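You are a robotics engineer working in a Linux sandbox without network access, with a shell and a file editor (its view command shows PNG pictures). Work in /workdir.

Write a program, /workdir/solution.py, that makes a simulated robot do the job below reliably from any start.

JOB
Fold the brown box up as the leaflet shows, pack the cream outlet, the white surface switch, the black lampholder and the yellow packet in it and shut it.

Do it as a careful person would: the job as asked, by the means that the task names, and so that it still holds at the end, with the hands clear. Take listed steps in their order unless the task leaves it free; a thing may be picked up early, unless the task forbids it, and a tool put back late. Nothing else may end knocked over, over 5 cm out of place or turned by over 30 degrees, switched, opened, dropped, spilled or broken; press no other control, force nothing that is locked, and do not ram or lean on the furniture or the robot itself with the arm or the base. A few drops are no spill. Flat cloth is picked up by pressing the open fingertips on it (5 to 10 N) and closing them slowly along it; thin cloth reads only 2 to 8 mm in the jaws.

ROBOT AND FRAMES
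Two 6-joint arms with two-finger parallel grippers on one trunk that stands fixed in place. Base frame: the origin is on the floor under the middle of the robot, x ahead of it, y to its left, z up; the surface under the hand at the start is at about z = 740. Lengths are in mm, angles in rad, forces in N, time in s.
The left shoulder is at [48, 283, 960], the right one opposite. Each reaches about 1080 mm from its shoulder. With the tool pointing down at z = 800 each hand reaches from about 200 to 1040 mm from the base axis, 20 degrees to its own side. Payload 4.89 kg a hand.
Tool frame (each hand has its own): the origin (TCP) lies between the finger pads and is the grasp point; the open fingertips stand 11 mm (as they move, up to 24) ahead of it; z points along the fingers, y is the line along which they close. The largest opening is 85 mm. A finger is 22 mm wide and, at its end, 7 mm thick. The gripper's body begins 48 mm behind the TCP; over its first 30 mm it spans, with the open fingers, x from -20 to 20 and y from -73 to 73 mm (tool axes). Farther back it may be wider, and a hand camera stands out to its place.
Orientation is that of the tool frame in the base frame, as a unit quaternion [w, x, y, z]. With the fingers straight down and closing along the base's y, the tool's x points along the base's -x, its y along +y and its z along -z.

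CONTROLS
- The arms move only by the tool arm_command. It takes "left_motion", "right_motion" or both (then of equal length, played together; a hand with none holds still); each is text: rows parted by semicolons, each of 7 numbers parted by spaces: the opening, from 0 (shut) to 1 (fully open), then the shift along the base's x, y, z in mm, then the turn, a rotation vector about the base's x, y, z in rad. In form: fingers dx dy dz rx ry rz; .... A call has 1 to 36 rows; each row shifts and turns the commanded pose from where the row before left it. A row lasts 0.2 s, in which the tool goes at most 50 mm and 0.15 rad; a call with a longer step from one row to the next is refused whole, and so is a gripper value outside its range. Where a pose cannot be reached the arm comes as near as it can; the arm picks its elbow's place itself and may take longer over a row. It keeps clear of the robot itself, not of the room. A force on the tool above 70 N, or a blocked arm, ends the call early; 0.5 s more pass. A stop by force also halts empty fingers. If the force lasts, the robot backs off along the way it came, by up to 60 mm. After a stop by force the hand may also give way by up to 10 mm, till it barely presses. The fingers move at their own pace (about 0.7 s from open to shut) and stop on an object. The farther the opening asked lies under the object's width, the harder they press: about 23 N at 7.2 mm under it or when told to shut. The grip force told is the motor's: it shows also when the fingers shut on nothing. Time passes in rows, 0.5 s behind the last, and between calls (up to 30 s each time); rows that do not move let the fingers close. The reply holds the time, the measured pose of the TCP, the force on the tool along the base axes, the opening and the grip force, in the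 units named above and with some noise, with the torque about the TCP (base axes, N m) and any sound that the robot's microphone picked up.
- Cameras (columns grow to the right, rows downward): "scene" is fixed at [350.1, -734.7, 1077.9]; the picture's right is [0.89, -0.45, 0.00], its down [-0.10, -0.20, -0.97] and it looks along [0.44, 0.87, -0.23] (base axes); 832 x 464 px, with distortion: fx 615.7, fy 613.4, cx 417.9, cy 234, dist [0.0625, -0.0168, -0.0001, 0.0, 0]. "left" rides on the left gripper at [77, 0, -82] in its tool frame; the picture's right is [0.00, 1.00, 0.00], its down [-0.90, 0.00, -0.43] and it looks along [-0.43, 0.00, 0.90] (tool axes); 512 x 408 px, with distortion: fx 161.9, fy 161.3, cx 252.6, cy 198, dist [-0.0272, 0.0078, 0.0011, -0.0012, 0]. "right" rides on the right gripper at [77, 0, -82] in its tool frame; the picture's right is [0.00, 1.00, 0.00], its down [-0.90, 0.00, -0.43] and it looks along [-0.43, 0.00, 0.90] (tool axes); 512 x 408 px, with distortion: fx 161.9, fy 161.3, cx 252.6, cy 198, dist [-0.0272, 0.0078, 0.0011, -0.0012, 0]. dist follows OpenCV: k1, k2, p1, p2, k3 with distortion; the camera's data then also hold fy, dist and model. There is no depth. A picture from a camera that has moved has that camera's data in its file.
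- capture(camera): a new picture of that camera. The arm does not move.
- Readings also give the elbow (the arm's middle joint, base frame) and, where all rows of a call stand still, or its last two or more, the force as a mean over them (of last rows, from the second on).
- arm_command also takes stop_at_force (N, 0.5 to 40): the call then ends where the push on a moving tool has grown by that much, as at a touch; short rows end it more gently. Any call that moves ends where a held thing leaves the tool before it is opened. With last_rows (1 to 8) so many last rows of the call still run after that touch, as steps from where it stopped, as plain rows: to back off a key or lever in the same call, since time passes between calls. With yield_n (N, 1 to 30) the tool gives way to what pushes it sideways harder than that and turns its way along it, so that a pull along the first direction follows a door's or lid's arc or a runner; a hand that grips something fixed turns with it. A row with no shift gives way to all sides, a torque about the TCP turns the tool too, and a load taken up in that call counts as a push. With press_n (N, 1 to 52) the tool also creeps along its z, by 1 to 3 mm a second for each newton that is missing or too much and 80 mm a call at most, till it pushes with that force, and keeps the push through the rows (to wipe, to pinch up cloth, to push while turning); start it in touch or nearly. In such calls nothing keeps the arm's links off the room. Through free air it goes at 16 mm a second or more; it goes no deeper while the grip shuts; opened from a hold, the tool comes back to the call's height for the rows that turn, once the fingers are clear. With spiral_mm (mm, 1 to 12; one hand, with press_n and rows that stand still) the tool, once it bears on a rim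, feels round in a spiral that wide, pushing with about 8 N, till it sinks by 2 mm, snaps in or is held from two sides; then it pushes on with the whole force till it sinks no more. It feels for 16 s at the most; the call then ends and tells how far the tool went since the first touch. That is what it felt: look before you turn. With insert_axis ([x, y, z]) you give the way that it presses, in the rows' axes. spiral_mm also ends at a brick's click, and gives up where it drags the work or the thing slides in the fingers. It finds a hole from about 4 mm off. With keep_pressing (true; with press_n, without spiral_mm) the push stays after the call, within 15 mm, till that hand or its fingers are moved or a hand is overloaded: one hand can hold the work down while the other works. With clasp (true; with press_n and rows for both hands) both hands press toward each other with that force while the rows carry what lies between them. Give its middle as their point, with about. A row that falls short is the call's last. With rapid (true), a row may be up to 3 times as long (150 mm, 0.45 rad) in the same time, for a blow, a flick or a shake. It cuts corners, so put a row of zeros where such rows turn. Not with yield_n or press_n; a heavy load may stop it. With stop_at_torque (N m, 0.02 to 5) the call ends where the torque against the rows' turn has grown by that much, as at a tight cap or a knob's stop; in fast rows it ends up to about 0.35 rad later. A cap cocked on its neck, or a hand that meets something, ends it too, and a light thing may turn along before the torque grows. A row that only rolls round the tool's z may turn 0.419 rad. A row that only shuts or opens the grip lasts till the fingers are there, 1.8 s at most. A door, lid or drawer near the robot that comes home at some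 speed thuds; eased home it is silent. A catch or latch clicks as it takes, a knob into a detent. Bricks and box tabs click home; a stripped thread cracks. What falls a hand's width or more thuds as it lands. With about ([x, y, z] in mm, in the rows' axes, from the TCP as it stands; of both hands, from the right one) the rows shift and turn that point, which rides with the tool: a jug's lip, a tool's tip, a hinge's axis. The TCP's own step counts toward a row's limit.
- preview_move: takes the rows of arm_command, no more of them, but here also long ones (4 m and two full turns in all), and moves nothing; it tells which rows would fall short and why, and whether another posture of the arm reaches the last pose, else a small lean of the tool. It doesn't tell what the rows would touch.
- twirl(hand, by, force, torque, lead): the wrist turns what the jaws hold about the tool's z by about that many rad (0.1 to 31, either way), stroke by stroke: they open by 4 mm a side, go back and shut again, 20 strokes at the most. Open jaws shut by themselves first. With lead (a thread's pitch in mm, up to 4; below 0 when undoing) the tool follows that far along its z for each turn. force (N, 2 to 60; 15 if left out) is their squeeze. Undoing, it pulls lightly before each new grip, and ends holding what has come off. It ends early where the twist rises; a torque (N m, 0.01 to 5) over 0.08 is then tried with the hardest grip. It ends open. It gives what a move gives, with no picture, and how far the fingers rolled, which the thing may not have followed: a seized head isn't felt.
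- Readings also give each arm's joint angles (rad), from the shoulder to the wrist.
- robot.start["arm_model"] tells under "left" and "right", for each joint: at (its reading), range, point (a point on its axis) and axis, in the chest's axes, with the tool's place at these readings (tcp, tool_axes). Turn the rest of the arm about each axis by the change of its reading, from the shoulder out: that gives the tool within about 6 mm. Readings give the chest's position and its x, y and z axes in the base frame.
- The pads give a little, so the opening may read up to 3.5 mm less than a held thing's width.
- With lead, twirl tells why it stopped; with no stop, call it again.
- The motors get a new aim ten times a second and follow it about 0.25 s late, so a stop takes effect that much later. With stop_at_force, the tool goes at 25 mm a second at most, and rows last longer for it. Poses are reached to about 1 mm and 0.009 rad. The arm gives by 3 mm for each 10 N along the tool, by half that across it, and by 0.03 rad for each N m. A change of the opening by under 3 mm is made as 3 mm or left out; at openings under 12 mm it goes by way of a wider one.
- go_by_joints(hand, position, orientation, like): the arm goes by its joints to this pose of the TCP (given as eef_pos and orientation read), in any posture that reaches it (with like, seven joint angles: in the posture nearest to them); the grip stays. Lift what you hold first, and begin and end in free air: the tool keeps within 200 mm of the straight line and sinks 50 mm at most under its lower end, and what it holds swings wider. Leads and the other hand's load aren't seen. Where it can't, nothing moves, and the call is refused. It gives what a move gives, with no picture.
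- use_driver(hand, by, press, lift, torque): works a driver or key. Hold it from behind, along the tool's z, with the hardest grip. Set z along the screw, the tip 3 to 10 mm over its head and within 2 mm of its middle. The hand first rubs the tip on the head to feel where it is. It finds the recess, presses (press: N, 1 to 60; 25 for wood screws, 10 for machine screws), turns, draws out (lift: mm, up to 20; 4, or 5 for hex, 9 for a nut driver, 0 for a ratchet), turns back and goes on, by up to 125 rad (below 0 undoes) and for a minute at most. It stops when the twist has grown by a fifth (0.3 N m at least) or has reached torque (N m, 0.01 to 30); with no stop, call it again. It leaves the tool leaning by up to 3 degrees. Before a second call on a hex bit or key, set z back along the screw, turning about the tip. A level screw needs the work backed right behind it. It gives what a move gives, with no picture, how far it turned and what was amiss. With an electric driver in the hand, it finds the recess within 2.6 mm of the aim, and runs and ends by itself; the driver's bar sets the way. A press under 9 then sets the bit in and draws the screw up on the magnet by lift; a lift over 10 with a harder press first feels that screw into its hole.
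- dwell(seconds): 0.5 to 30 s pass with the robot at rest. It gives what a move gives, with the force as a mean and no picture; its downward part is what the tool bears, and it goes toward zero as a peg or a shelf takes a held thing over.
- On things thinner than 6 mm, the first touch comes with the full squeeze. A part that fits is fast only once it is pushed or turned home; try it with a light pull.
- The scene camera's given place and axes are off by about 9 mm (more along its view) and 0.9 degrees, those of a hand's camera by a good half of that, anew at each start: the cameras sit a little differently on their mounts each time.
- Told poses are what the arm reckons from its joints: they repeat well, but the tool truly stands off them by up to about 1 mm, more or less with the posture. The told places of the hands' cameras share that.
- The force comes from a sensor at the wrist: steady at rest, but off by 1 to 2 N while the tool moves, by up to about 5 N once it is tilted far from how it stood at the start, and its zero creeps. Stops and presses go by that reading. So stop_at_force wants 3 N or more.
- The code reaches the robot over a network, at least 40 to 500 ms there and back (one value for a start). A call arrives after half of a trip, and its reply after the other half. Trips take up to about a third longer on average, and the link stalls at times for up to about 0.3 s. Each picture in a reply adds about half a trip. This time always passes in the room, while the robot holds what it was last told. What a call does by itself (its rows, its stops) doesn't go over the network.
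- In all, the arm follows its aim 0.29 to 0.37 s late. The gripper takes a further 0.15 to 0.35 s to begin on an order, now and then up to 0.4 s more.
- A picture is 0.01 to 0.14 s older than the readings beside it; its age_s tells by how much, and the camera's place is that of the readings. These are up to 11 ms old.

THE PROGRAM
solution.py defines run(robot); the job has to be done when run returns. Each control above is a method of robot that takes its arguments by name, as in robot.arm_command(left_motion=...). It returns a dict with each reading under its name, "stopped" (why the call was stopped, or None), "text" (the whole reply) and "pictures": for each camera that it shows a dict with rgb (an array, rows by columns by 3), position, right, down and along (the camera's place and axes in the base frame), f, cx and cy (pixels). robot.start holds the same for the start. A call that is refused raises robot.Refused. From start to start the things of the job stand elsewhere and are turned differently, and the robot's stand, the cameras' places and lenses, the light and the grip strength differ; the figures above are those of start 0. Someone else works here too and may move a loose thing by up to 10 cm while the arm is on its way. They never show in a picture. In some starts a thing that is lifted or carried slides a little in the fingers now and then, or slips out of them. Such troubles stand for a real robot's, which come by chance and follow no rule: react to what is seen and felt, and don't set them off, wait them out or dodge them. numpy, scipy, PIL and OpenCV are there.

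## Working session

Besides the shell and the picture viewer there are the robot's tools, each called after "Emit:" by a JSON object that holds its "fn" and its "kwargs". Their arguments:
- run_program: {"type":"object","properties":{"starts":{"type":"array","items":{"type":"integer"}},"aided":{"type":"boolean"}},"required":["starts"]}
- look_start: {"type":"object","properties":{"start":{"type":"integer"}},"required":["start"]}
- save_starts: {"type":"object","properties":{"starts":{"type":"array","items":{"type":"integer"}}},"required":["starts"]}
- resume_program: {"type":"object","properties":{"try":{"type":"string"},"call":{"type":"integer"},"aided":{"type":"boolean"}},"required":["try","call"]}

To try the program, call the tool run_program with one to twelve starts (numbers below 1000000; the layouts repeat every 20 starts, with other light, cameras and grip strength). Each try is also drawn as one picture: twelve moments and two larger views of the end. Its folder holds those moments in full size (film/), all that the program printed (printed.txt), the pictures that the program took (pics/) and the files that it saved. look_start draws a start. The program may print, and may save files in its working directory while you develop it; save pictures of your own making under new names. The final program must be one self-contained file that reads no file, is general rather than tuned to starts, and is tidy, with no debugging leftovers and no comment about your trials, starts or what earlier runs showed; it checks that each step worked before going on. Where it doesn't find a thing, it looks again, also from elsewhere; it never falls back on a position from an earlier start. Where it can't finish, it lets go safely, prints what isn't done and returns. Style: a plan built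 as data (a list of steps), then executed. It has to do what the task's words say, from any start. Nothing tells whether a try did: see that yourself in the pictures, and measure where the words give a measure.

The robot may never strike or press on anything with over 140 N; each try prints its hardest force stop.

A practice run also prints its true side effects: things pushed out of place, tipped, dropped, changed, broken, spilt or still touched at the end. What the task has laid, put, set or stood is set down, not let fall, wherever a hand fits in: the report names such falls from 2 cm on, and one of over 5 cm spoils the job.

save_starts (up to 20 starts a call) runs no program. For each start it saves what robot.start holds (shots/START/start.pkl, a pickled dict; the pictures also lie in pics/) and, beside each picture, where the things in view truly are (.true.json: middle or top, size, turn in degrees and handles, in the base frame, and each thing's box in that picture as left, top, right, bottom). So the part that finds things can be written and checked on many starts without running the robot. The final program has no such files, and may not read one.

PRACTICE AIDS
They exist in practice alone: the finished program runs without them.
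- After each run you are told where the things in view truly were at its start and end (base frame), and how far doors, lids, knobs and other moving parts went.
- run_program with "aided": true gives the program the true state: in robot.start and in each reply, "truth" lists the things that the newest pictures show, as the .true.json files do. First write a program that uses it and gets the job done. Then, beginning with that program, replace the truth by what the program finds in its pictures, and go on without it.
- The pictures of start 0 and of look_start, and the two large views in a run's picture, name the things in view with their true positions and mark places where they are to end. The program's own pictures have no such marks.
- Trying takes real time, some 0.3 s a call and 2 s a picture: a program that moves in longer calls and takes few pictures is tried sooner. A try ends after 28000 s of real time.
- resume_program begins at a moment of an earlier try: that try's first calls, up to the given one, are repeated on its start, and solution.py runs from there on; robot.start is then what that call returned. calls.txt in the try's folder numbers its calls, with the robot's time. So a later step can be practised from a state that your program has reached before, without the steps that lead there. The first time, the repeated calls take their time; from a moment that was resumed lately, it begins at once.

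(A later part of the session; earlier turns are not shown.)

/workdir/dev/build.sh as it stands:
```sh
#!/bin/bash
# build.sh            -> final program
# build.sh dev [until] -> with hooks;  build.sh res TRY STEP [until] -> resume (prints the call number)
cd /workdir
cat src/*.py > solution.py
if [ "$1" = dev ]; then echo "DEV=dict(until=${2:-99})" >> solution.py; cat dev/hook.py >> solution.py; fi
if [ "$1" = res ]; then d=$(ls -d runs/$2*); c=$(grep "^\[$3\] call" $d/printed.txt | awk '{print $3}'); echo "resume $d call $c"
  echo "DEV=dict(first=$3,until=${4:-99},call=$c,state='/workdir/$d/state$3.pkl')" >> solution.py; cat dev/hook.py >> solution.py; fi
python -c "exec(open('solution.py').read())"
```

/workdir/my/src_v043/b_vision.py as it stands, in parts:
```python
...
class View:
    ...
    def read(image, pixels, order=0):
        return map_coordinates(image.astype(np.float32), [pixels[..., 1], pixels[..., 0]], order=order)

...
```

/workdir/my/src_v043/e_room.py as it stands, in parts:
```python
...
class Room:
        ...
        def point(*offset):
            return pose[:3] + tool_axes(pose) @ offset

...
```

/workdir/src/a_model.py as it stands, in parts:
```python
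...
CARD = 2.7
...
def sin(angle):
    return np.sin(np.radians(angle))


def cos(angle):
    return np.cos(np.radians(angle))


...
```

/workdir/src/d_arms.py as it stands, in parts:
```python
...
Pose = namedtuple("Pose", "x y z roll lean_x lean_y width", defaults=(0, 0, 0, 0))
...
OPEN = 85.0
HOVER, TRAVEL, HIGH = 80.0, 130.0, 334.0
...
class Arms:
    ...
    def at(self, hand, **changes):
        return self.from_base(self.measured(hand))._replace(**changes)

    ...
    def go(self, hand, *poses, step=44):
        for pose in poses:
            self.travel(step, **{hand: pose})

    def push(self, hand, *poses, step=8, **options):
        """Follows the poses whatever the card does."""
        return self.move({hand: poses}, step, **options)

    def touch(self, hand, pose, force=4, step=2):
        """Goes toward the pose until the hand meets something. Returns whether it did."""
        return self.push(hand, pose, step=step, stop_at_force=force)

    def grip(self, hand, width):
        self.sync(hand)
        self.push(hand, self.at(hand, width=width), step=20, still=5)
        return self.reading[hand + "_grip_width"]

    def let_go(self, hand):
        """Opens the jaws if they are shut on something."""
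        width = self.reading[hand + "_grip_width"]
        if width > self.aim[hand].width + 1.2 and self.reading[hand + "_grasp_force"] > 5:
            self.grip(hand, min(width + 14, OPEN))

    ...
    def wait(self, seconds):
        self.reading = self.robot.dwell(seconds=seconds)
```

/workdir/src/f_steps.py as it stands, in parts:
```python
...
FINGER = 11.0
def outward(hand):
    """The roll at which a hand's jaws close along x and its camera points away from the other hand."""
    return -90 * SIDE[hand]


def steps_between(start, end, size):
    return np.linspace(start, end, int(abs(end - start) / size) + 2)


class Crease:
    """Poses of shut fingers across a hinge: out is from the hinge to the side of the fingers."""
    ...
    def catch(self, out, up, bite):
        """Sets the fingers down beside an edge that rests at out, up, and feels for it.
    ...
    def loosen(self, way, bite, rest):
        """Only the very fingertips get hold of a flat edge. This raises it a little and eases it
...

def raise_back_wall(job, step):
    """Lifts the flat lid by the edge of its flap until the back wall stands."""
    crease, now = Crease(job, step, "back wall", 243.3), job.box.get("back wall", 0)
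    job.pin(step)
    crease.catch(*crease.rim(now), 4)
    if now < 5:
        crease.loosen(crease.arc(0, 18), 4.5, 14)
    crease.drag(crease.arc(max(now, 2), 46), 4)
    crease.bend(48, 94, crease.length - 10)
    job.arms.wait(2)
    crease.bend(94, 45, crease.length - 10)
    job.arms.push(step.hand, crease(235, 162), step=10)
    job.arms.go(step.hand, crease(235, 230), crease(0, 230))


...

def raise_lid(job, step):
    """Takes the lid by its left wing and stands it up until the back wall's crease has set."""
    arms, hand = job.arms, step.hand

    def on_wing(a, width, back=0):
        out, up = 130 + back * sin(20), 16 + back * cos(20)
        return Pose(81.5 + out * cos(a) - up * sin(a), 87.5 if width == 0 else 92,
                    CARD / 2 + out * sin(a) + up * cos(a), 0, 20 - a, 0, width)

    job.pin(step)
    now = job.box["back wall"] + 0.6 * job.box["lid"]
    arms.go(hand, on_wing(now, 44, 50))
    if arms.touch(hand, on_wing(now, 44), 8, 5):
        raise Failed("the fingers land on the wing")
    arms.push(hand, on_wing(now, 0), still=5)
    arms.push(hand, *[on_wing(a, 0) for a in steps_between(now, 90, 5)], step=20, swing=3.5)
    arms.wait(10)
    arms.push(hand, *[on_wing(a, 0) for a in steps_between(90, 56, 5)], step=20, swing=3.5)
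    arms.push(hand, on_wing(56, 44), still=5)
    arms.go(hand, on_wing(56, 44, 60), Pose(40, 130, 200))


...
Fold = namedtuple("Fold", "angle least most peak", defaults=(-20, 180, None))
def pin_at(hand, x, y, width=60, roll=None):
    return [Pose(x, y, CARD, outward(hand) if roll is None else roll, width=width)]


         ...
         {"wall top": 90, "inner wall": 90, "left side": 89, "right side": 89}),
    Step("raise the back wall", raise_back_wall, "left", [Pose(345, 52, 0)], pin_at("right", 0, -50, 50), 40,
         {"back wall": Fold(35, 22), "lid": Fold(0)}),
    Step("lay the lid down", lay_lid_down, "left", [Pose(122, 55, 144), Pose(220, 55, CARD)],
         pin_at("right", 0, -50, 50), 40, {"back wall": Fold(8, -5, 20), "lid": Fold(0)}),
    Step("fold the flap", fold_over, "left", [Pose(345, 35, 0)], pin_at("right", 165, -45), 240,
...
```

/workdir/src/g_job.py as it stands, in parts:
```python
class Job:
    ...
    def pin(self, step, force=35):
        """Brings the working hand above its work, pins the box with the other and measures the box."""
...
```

Emit:
{"fn": "resume_program", "kwargs": {"try": "046_start16", "call": 173, "aided": true}}

```text
start 16: the program ran to its end; ended at 1110 s after 318 calls; force stops 0; side effects: none; picture: runs/056_start16/film.png
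truly, at the start (base frame, mm): brown box middle [526.0, 266.0, 741.0], turned -98.0 degrees; cream outlet middle [453.0, -52.0, 765.0], turned 86.0 degrees; brown box inside top [528.0, 266.0, 743.0], turned -98.0 degrees; white surface switch middle [459.0, 39.0, 763.0], turned 86.0 degrees; black lampholder middle [557.0, -60.0, 766.0], turned 86.0 degrees; yellow packet middle [564.0, 32.0, 761.0], turned 86.0 degrees; card box leaflet middle [753.0, -126.0, 873.0], turned -96.0 degrees; brown box left side middle [543.0, 381.0, 741.0], turned to 0.0 degrees (shut 90.0, open 0.0); small black board middle [506.0, -11.0, 745.0], turned 86.0 degrees; brown box left back ear middle [647.0, 365.0, 741.0], turned to 0.0 degrees (shut 90.0, open 0.0); brown box left front ear middle [436.0, 396.0, 741.0], turned to -0.0 degrees (shut 90.0, open 0.0); brown box back wall middle [631.0, 251.0, 741.0], turned to -0.0 degrees (shut 90.0, open 0.0); brown box left lid wing middle [749.0, 340.0, 741.0], turned to 0.0 degrees (shut 90.0, open 0.0); white face plate middle [590.0, -445.0, 757.0], turned -90.0 degrees; brown box front wall middle [421.0, 281.0, 741.0], turned to -0.0 degrees (shut 90.0, open 0.0); blue work t-shirt middle [823.0, 574.0, 790.0], its own corners (two of the hem, then the upper outer ends) [[922.0, 531.0, 746.0], [890.0, 549.0, 745.0], [921.0, 614.0, 774.0], [920.0, 599.0, 748.0]], the middle of its top edge [765.0, 596.0, 822.0], 12% lying open
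truly, at the end (base frame, mm): brown box middle [576.0, 284.0, 742.0], turned -91.0 degrees; cream outlet middle [453.0, -52.0, 765.0], turned 86.0 degrees; brown box inside top [578.0, 284.0, 743.0], turned -91.0 degrees; white surface switch middle [459.0, 39.0, 763.0], turned 86.0 degrees; black lampholder middle [557.0, -60.0, 766.0], turned 86.0 degrees; yellow packet middle [564.0, 32.0, 761.0], turned 86.0 degrees; brown box wall top middle [498.0, 284.0, 791.0], turned to 89.4 degrees (shut 90.0, open 0.0); brown box right side middle [575.0, 192.0, 766.0], turned to 89.2 degrees (shut 90.0, open 0.0); brown box left side middle [577.0, 375.0, 766.0], turned to 89.2 degrees (shut 90.0, open 0.0); brown box front wall middle [495.0, 284.0, 766.0], turned to 89.4 degrees (shut 90.0, open 0.0); brown box right back ear middle [655.0, 218.0, 766.0], turned to 87.8 degrees (shut 90.0, open 0.0); brown box left back ear middle [657.0, 347.0, 766.0], turned to 86.7 degrees (shut 90.0, open 0.0); brown box back wall middle [683.0, 282.0, 741.0], turned to -0.0 degrees (shut 90.0, open 0.0); small black board middle [506.0, -11.0, 745.0], turned 86.0 degrees; brown box left lid wing middle [787.0, 387.0, 756.0], turned to 0.0 degrees (shut 90.0, open 0.0); brown box right lid wing middle [784.0, 175.0, 756.0], turned to 0.0 degrees (shut 90.0, open 0.0)
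truly, parts that move: brown box left side turns from 90 (shut) to 0 (open) degrees: 0 at the start, 0 to 91 on the way, 89.2 at the end; brown box left back ear turns from 90 (shut) to 0 (open) degrees: 0 at the start, 0 to 87.1 on the way, 86.7 at the end; brown box left front ear turns from 90 (shut) to 0 (open) degrees: -0 at the start, -0 to 99.2 on the way, 89.6 at the end; brown box back wall turns from 90 (shut) to 0 (open) degrees: -0 at the start, -0 to 13.6 on the way, -0 at the end; brown box left lid wing turns from 90 (shut) to 0 (open) degrees: 0 at the start, 0 to 0 on the way, 0 at the end; brown box front wall turns from 90 (shut) to 0 (open) degrees: -0 at the start, -0 to 90.8 on the way, 89.4 at the end; brown box right side turns from 90 (shut) to 0 (open) degrees: 79.4 at the start, 79.2 to 91.7 on the way, 89.2 at the end; brown box right front ear turns from 90 (shut) to 0 (open) degrees: 87.7 at the start, 87.4 to 103.7 on the way, 89.6 at the end
[4] call 175 352s margin -67
  184 at [574.9 276.2  -3.4] moved [-6.1  3.  -3.4] err [ 0.3 -0.2 -0.1]  c0.000 0s
  217 at [576.8 277.2  -3.3] moved [2.1 0.6 0. ] err [ 0.1 -0.2 -0. ] F45/45 T42/39 c0.000 2s
done: raise the front wall
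[5] call 218 449s margin 6
  244> heard: click, click
  257 at [576.2 277.5  -2.9] moved [-0.4 -0.3  0.4] err [-1.  -0.5  0. ] F91/89 T31/90 I98/90 c0.000 4s
done: roll in the inner wall
[6] call 258 528s margin 27
  294 at [576.2 278.3  -2.3] moved [-1.5  0.3  0.6] err [-0.2 -0.3 -0.1] B-1/-0 lid12 c0.000 2s
raise the back wall: the edge does not come up
  342 at [576.5 279.3  -2. ] moved [-0.5  0.6  0.3] err [ 0.  -0.3 -0.1] B-2/-0 lid14 c0.000 2s
raise the back wall: the edge does not come up
  391 at [576.2 280.3  -1.5] moved [-0.8  0.6  0.4] err [-0.3 -0.3  0.3] B-2/-0 lid14 c0.000 2s
raise the back wall: the edge does not come up
  440 at [576.6 281.8  -1.1] moved [-0.1  1.1  0.3] err [-0.2 -0.4 -0. ] B-2/-0 lid14 c0.000 2s
raise the back wall: the edge does not come up
  489 at [576.5 283.3  -0.6] moved [-0.8  1.1  0.4] err [ 0.3 -0.3  0.1] B-1/-0 lid12 c0.000 2s
stopped: it does not work
not done: raise the back wall, lay the lid down, fold the flap, fold the left wing, fold the right wing, stand the lid up, pack the cream outlet, pack the white surface switch, pack the black lampholder, pack the yellow packet, shut the lid
```

```bash
cd /workdir && sed -n '/^\[6\]/,/^342/p' runs/056_start16/trace.txt | grep -vE "z?(129|130|131)\.[0-9] r" | cut -c1-150 | head -60
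```

```text
[6] call 258 528s margin 27
261 534s  r(0,-50,64.6 r90 l-0,-0 w50) f[0,0,0]  
262 537s stop_at_force r(0,-50,13.6 r90 l-0,-0 w50) f[0,0,1]  
263 539s stop_at_force r(1,-50,3.1 r90 l-0,-0 w50) f[0,0,2]  STOP
264 541s press_n insert_axis keep_pressing r(1,-50,1.7 r90 l0,-0 w53) f[-4,-6,34]  
  266 at [577.7 278.   -2.9] moved [1.5 0.5 0. ] err [ 0.5 -0.   0. ]  c0.000 0s
267 543s  l(340,52,65.6 r0 l-0,-0 w0) f[-1,1,-1]  
268 546s stop_at_force l(340,53,8.4 r0 l-0,-0 w0) f[-1,1,0]  
269 548s  l(340,53,3.0 r0 l-0,-0 w0) f[-1,2,0]  
270 551s  l(341,52,-0.4 r0 l-0,-0 w0) f[-4,0,10]  
271 555s  l(335,52,-0.2 r0 l-0,-0 w0) f[6,1,2]  
272 556s  l(334,53,-0.1 r0 l-1,-0 w0) f[11,3,0]  
273 562s  l(321,53,75.1 r0 l-0,-0 w0) f[8,4,3] B7 fl2 
274 568s  l(338,52,1.6 r0 l0,0 w0) f[0,1,0]  
275 569s  l(338,51,0.0 r0 l0,0 w0) f[-1,0,2]  
276 571s  l(334,52,0.8 r0 l-1,-0 w0) f[9,2,0]  
277 579s  l(282,52,137.5 r0 l-0,-0 w0) f[3,1,1] B9 
278 582s  l(256,51,165.1 r0 l0,0 w0) f[0,1,-1] B14 
279 585s  l(77,52,232.3 r0 l-0,-0 w0) f[0,1,0]  
280 587s seconds l(77,52,232.4 r0 l0,0 w0) f[0,1,0] r(-0,-49,1.5 r90 l0,-0 w53) f[-4,-4,34]  
281 591s  l(266,51,160.6 r0 l0,0 w0) f[-1,2,0]  
282 593s  l(327,52,160.6 r0 l0,0 w0) f[0,1,0]  
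283 594s  l(328,52,230.0 r0 l-5,0 w0) f[-1,1,0]  
284 597s  l(93,52,230.0 r0 l-0,0 w0) f[0,1,0]  
285 599s  r(-0,-49,-3.2 r90 l-0,-0 w74) f[-2,0,24]  
286 600s  r(-1,-51,65.2 r90 l-0,0 w68) f[0,0,0]  STOP
  294 at [576.2 278.3  -2.3] moved [-1.5  0.3  0.6] err [-0.2 -0.3 -0.1] B-1/-0 lid12 c0.000 2s
297 617s  r(1,-50,65.4 r90 l-0,0 w50) f[0,0,0]  
298 620s stop_at_force r(-1,-49,12.1 r90 l0,-0 w50) f[0,0,0]  
299 622s stop_at_force r(-1,-49,3.3 r90 l0,-0 w50) f[0,0,2]  STOP
300 624s press_n insert_axis keep_pressing r(0,-50,1.7 r90 l1,-0 w53) f[-4,-6,34]  
  302 at [577.  278.6  -2.2] moved [0.7 0.3 0.1] err [ 0.5  0.  -0. ]  c0.000 0s
303 626s  l(339,52,64.8 r0 l-0,-0 w0) f[-1,0,0]  
304 629s stop_at_force l(339,52,8.6 r0 l-0,-0 w0) f[-1,1,0]  
305 631s  l(339,53,2.4 r0 l-0,-0 w0) f[-1,1,0]  
306 634s  l(339,53,-0.3 r0 l-0,-0 w0) f[-2,1,9]  
307 639s  l(333,52,-0.2 r0 l-0,-0 w0) f[1,1,3]  
308 641s  l(332,53,1.0 r0 l0,0 w0) f[13,2,3]  
309 647s  l(317,52,73.8 r0 l-0,-0 w0) f[0,1,0] B3 
310 652s  l(336,53,2.0 r0 l-0,-0 w0) f[0,2,0]  
311 653s  l(340,52,65.5 r0 l-0,-0 w0) f[0,2,-1]  
312 656s stop_at_force l(340,53,9.1 r0 l-0,-0 w0) f[0,2,0]  
313 657s  l(340,52,2.9 r0 l-0,-0 w0) f[-1,1,0]  
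314 660s  l(340,52,-0.1 r0 l-0,-0 w0) f[-1,2,8]  
315 664s  l(332,51,0.0 r0 l-0,-0 w0) f[0,1,1]  
316 666s  l(331,52,1.3 r-0 l0,0 w0) f[9,2,2]  
317 672s  l(316,51,74.6 r-0 l0,0 w0) f[0,1,0] B3 
318 677s  l(335,52,2.8 r-0 l0,0 w0) f[0,1,1]  
319 678s  l(340,52,64.7 r0 l-0,-0 w0) f[-1,1,0]  
320 682s stop_at_force l(340,52,9.0 r0 l-0,-0 w0) f[-1,2,1]  
321 682s  l(340,52,2.9 r0 l-0,-0 w0) f[0,1,0]  
322 685s  l(340,52,-0.3 r0 l-0,-0 w0) f[-4,1,8]  
323 690s  l(332,52,-0.3 r0 l-0,-0 w0) f[0,2,1]  
324 691s  l(331,52,0.9 r0 l-0,-0 w0) f[10,2,2]  
325 697s  l(316,51,74.8 r0 l-0,-0 w0) f[0,1,0] B3 
326 702s  l(336,52,1.7 r0 l-0,-0 w0) f[-1,1,0]  
327 704s  l(339,52,65.5 r0 l0,-0 w0) f[0,1,0]  
328 707s stop_at_force l(339,52,9.7 r0 l0,-0 w0) f[-1,1,1]  
329 708s  l(339,52,3.7 r0 l0,-0 w0) f[-1,1,1]  
330 711s  l(340,52,-0.3 r0 l0,-0 w0) f[-1,2,8]  
```

```bash
cd /workdir
python - <<'EOF'
p='src/f_steps.py'; s=open(p).read()
a=s.index('def raise_back_wall'); b=s.index('def raise_lid')
s=s[:a]+'''def along_lid(wall, lid, length):
    """Out from the back wall's hinge and up, of the point that lies length into the lid."""
    return np.array([cos([wall, wall + lid]), sin([wall, wall + lid])]) @ (49.2, length)


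def raise_back_wall(job, step):
    """Lifts the lid a little by the edge of its flap, hooks a leaning finger under its wing and
    swings it up until the back wall stands."""
    arms, hand = job.arms, step.hand

    def hook(wall, lid, y):
        out, up = along_lid(wall, lid, 118)
        return Pose(88.5 + out, y, max(up - 20 + (min(y, 129) - 129) / 0.58, 8), outward(hand), 0, 30)

    job.pin(step)
    wall, lid = (job.box.get(name, 0) for name in ("back wall", "lid"))
    edge = along_lid(wall, lid, 194.1)
    if edge[1] < 42:
        crease = Crease(job, step, "back wall", 243.3)
        crease.catch(*edge, 3.5)
        way = [along_lid(*shape, 194.1) - edge for shape in [(3, 4), (6, 10), (7, 16), (7, 22), (7, 29)]]
        crease.loosen([(0, 0)] + [point for point in way if point[1] > 0], 3.5, 52 - edge[1])
        arms.go(hand, crease(250, 110))
        wall, lid = 0, 15
    clear = hook(wall, lid, 152)
    arms.go(hand, clear._replace(z=clear.z + 90), clear._replace(z=clear.z + 10))
    arms.push(hand, clear, step=4)
    arms.touch(hand, hook(wall, lid, 129), 4, 4)
    way = [hook(a, np.interp(a, [wall, wall + 10], [lid, 24]), np.interp(a, [wall + 5, wall + 40], [129, 121]))
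           for a in steps_between(wall, 86, 5)]
    arms.push(hand, *way, step=12)
    arms.wait(2)
    arms.push(hand, *[hook(a, 14, 121) for a in steps_between(86, 30, 5)], step=12)
    arms.go(hand, hook(30, 14, 160), Pose(40, 185, TRAVEL, outward(hand)))


def lay_lid_down(job, step):
    """Presses the lid back on to the table, where its flap and wings can be creased."""
    arms, hand = job.arms, step.hand
    crease = Crease(job, step, "back wall", 100)
    job.pin(step)
    way = [crease(100 * cos(a) - 2 * FINGER, 100 * sin(a) + CARD) for a in steps_between(72, 2, 8)]
    arms.go(hand, way[0])
    arms.push(hand, *way, step=12)
    arms.push(hand, way[-1]._replace(z=CARD - 5), step=1)
    arms.wait(12)
    arms.push(hand, arms.at(hand, z=50), step=5)


'''+s[b:]
s=s.replace('''[Pose(345, 52, 0)], pin_at("right", 0, -50, 50), 40,
         {"back wall": Fold(35, 22), "lid": Fold(0)}),''','''[Pose(341, 30, 0), Pose(252, 152, 8, -90, 0, 30)],
         pin_at("right", -40, -15, 40, 0), 40, {"back wall": Fold(40, 25), "lid": Fold(14)}),''')
s=s.replace('''[Pose(122, 55, 144), Pose(220, 55, CARD)],
         pin_at("right", 0, -50, 50), 40, {"back wall": Fold(8, -5, 20), "lid": Fold(0)}),''','''[Pose(102, 55, 98), Pose(170, 55, CARD)],
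         pin_at("right", -40, -15, 40, 0), 40, {"back wall": Fold(8, -5, 20), "lid": Fold(10)}),''')
open(p,'w').write(s)
p='src/d_arms.py'; s=open(p).read()
s=s.replace('''        if width > self.aim[hand].width + 1.2 and self.reading[hand + "_grasp_force"] > 5:
            self.grip(hand, min(width + 14, OPEN))''','''        if self.aim[hand].width < min(width - 1.2, 25):
            self.grip(hand, min(width + 14, OPEN))''')
open(p,'w').write(s)
EOF
dev/build.sh res 056 6 12
```

```text
resume runs/056_start16 call 258
```

```bash
cd /workdir && wc -l src/*.py && ls runs | tail -5 && cat dev/build.sh
```

```text
  148 src/a_model.py
  191 src/b_vision.py
   72 src/c_items.py
  163 src/d_arms.py
  104 src/e_room.py
  391 src/f_steps.py
  194 src/g_job.py
 1263 total
052_start16
053_start16
054_start16
055_start16
056_start16
#!/bin/bash
# build.sh            -> final program
# build.sh dev [until] -> with hooks;  build.sh res TRY STEP [until] -> resume (prints the call number)
cd /workdir
cat src/*.py > solution.py
if [ "$1" = dev ]; then echo "DEV=dict(until=${2:-99})" >> solution.py; cat dev/hook.py >> solution.py; fi
if [ "$1" = res ]; then d=$(ls -d runs/$2*); c=$(grep "^\[$3\] call" $d/printed.txt | awk '{print $3}'); echo "resume $d call $c"
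  echo "DEV=dict(first=$3,until=${4:-99},call=$c,state='/workdir/$d/state$3.pkl')" >> solution.py; cat dev/hook.py >> solution.py; fi
python -c "exec(open('solution.py').read())"
```

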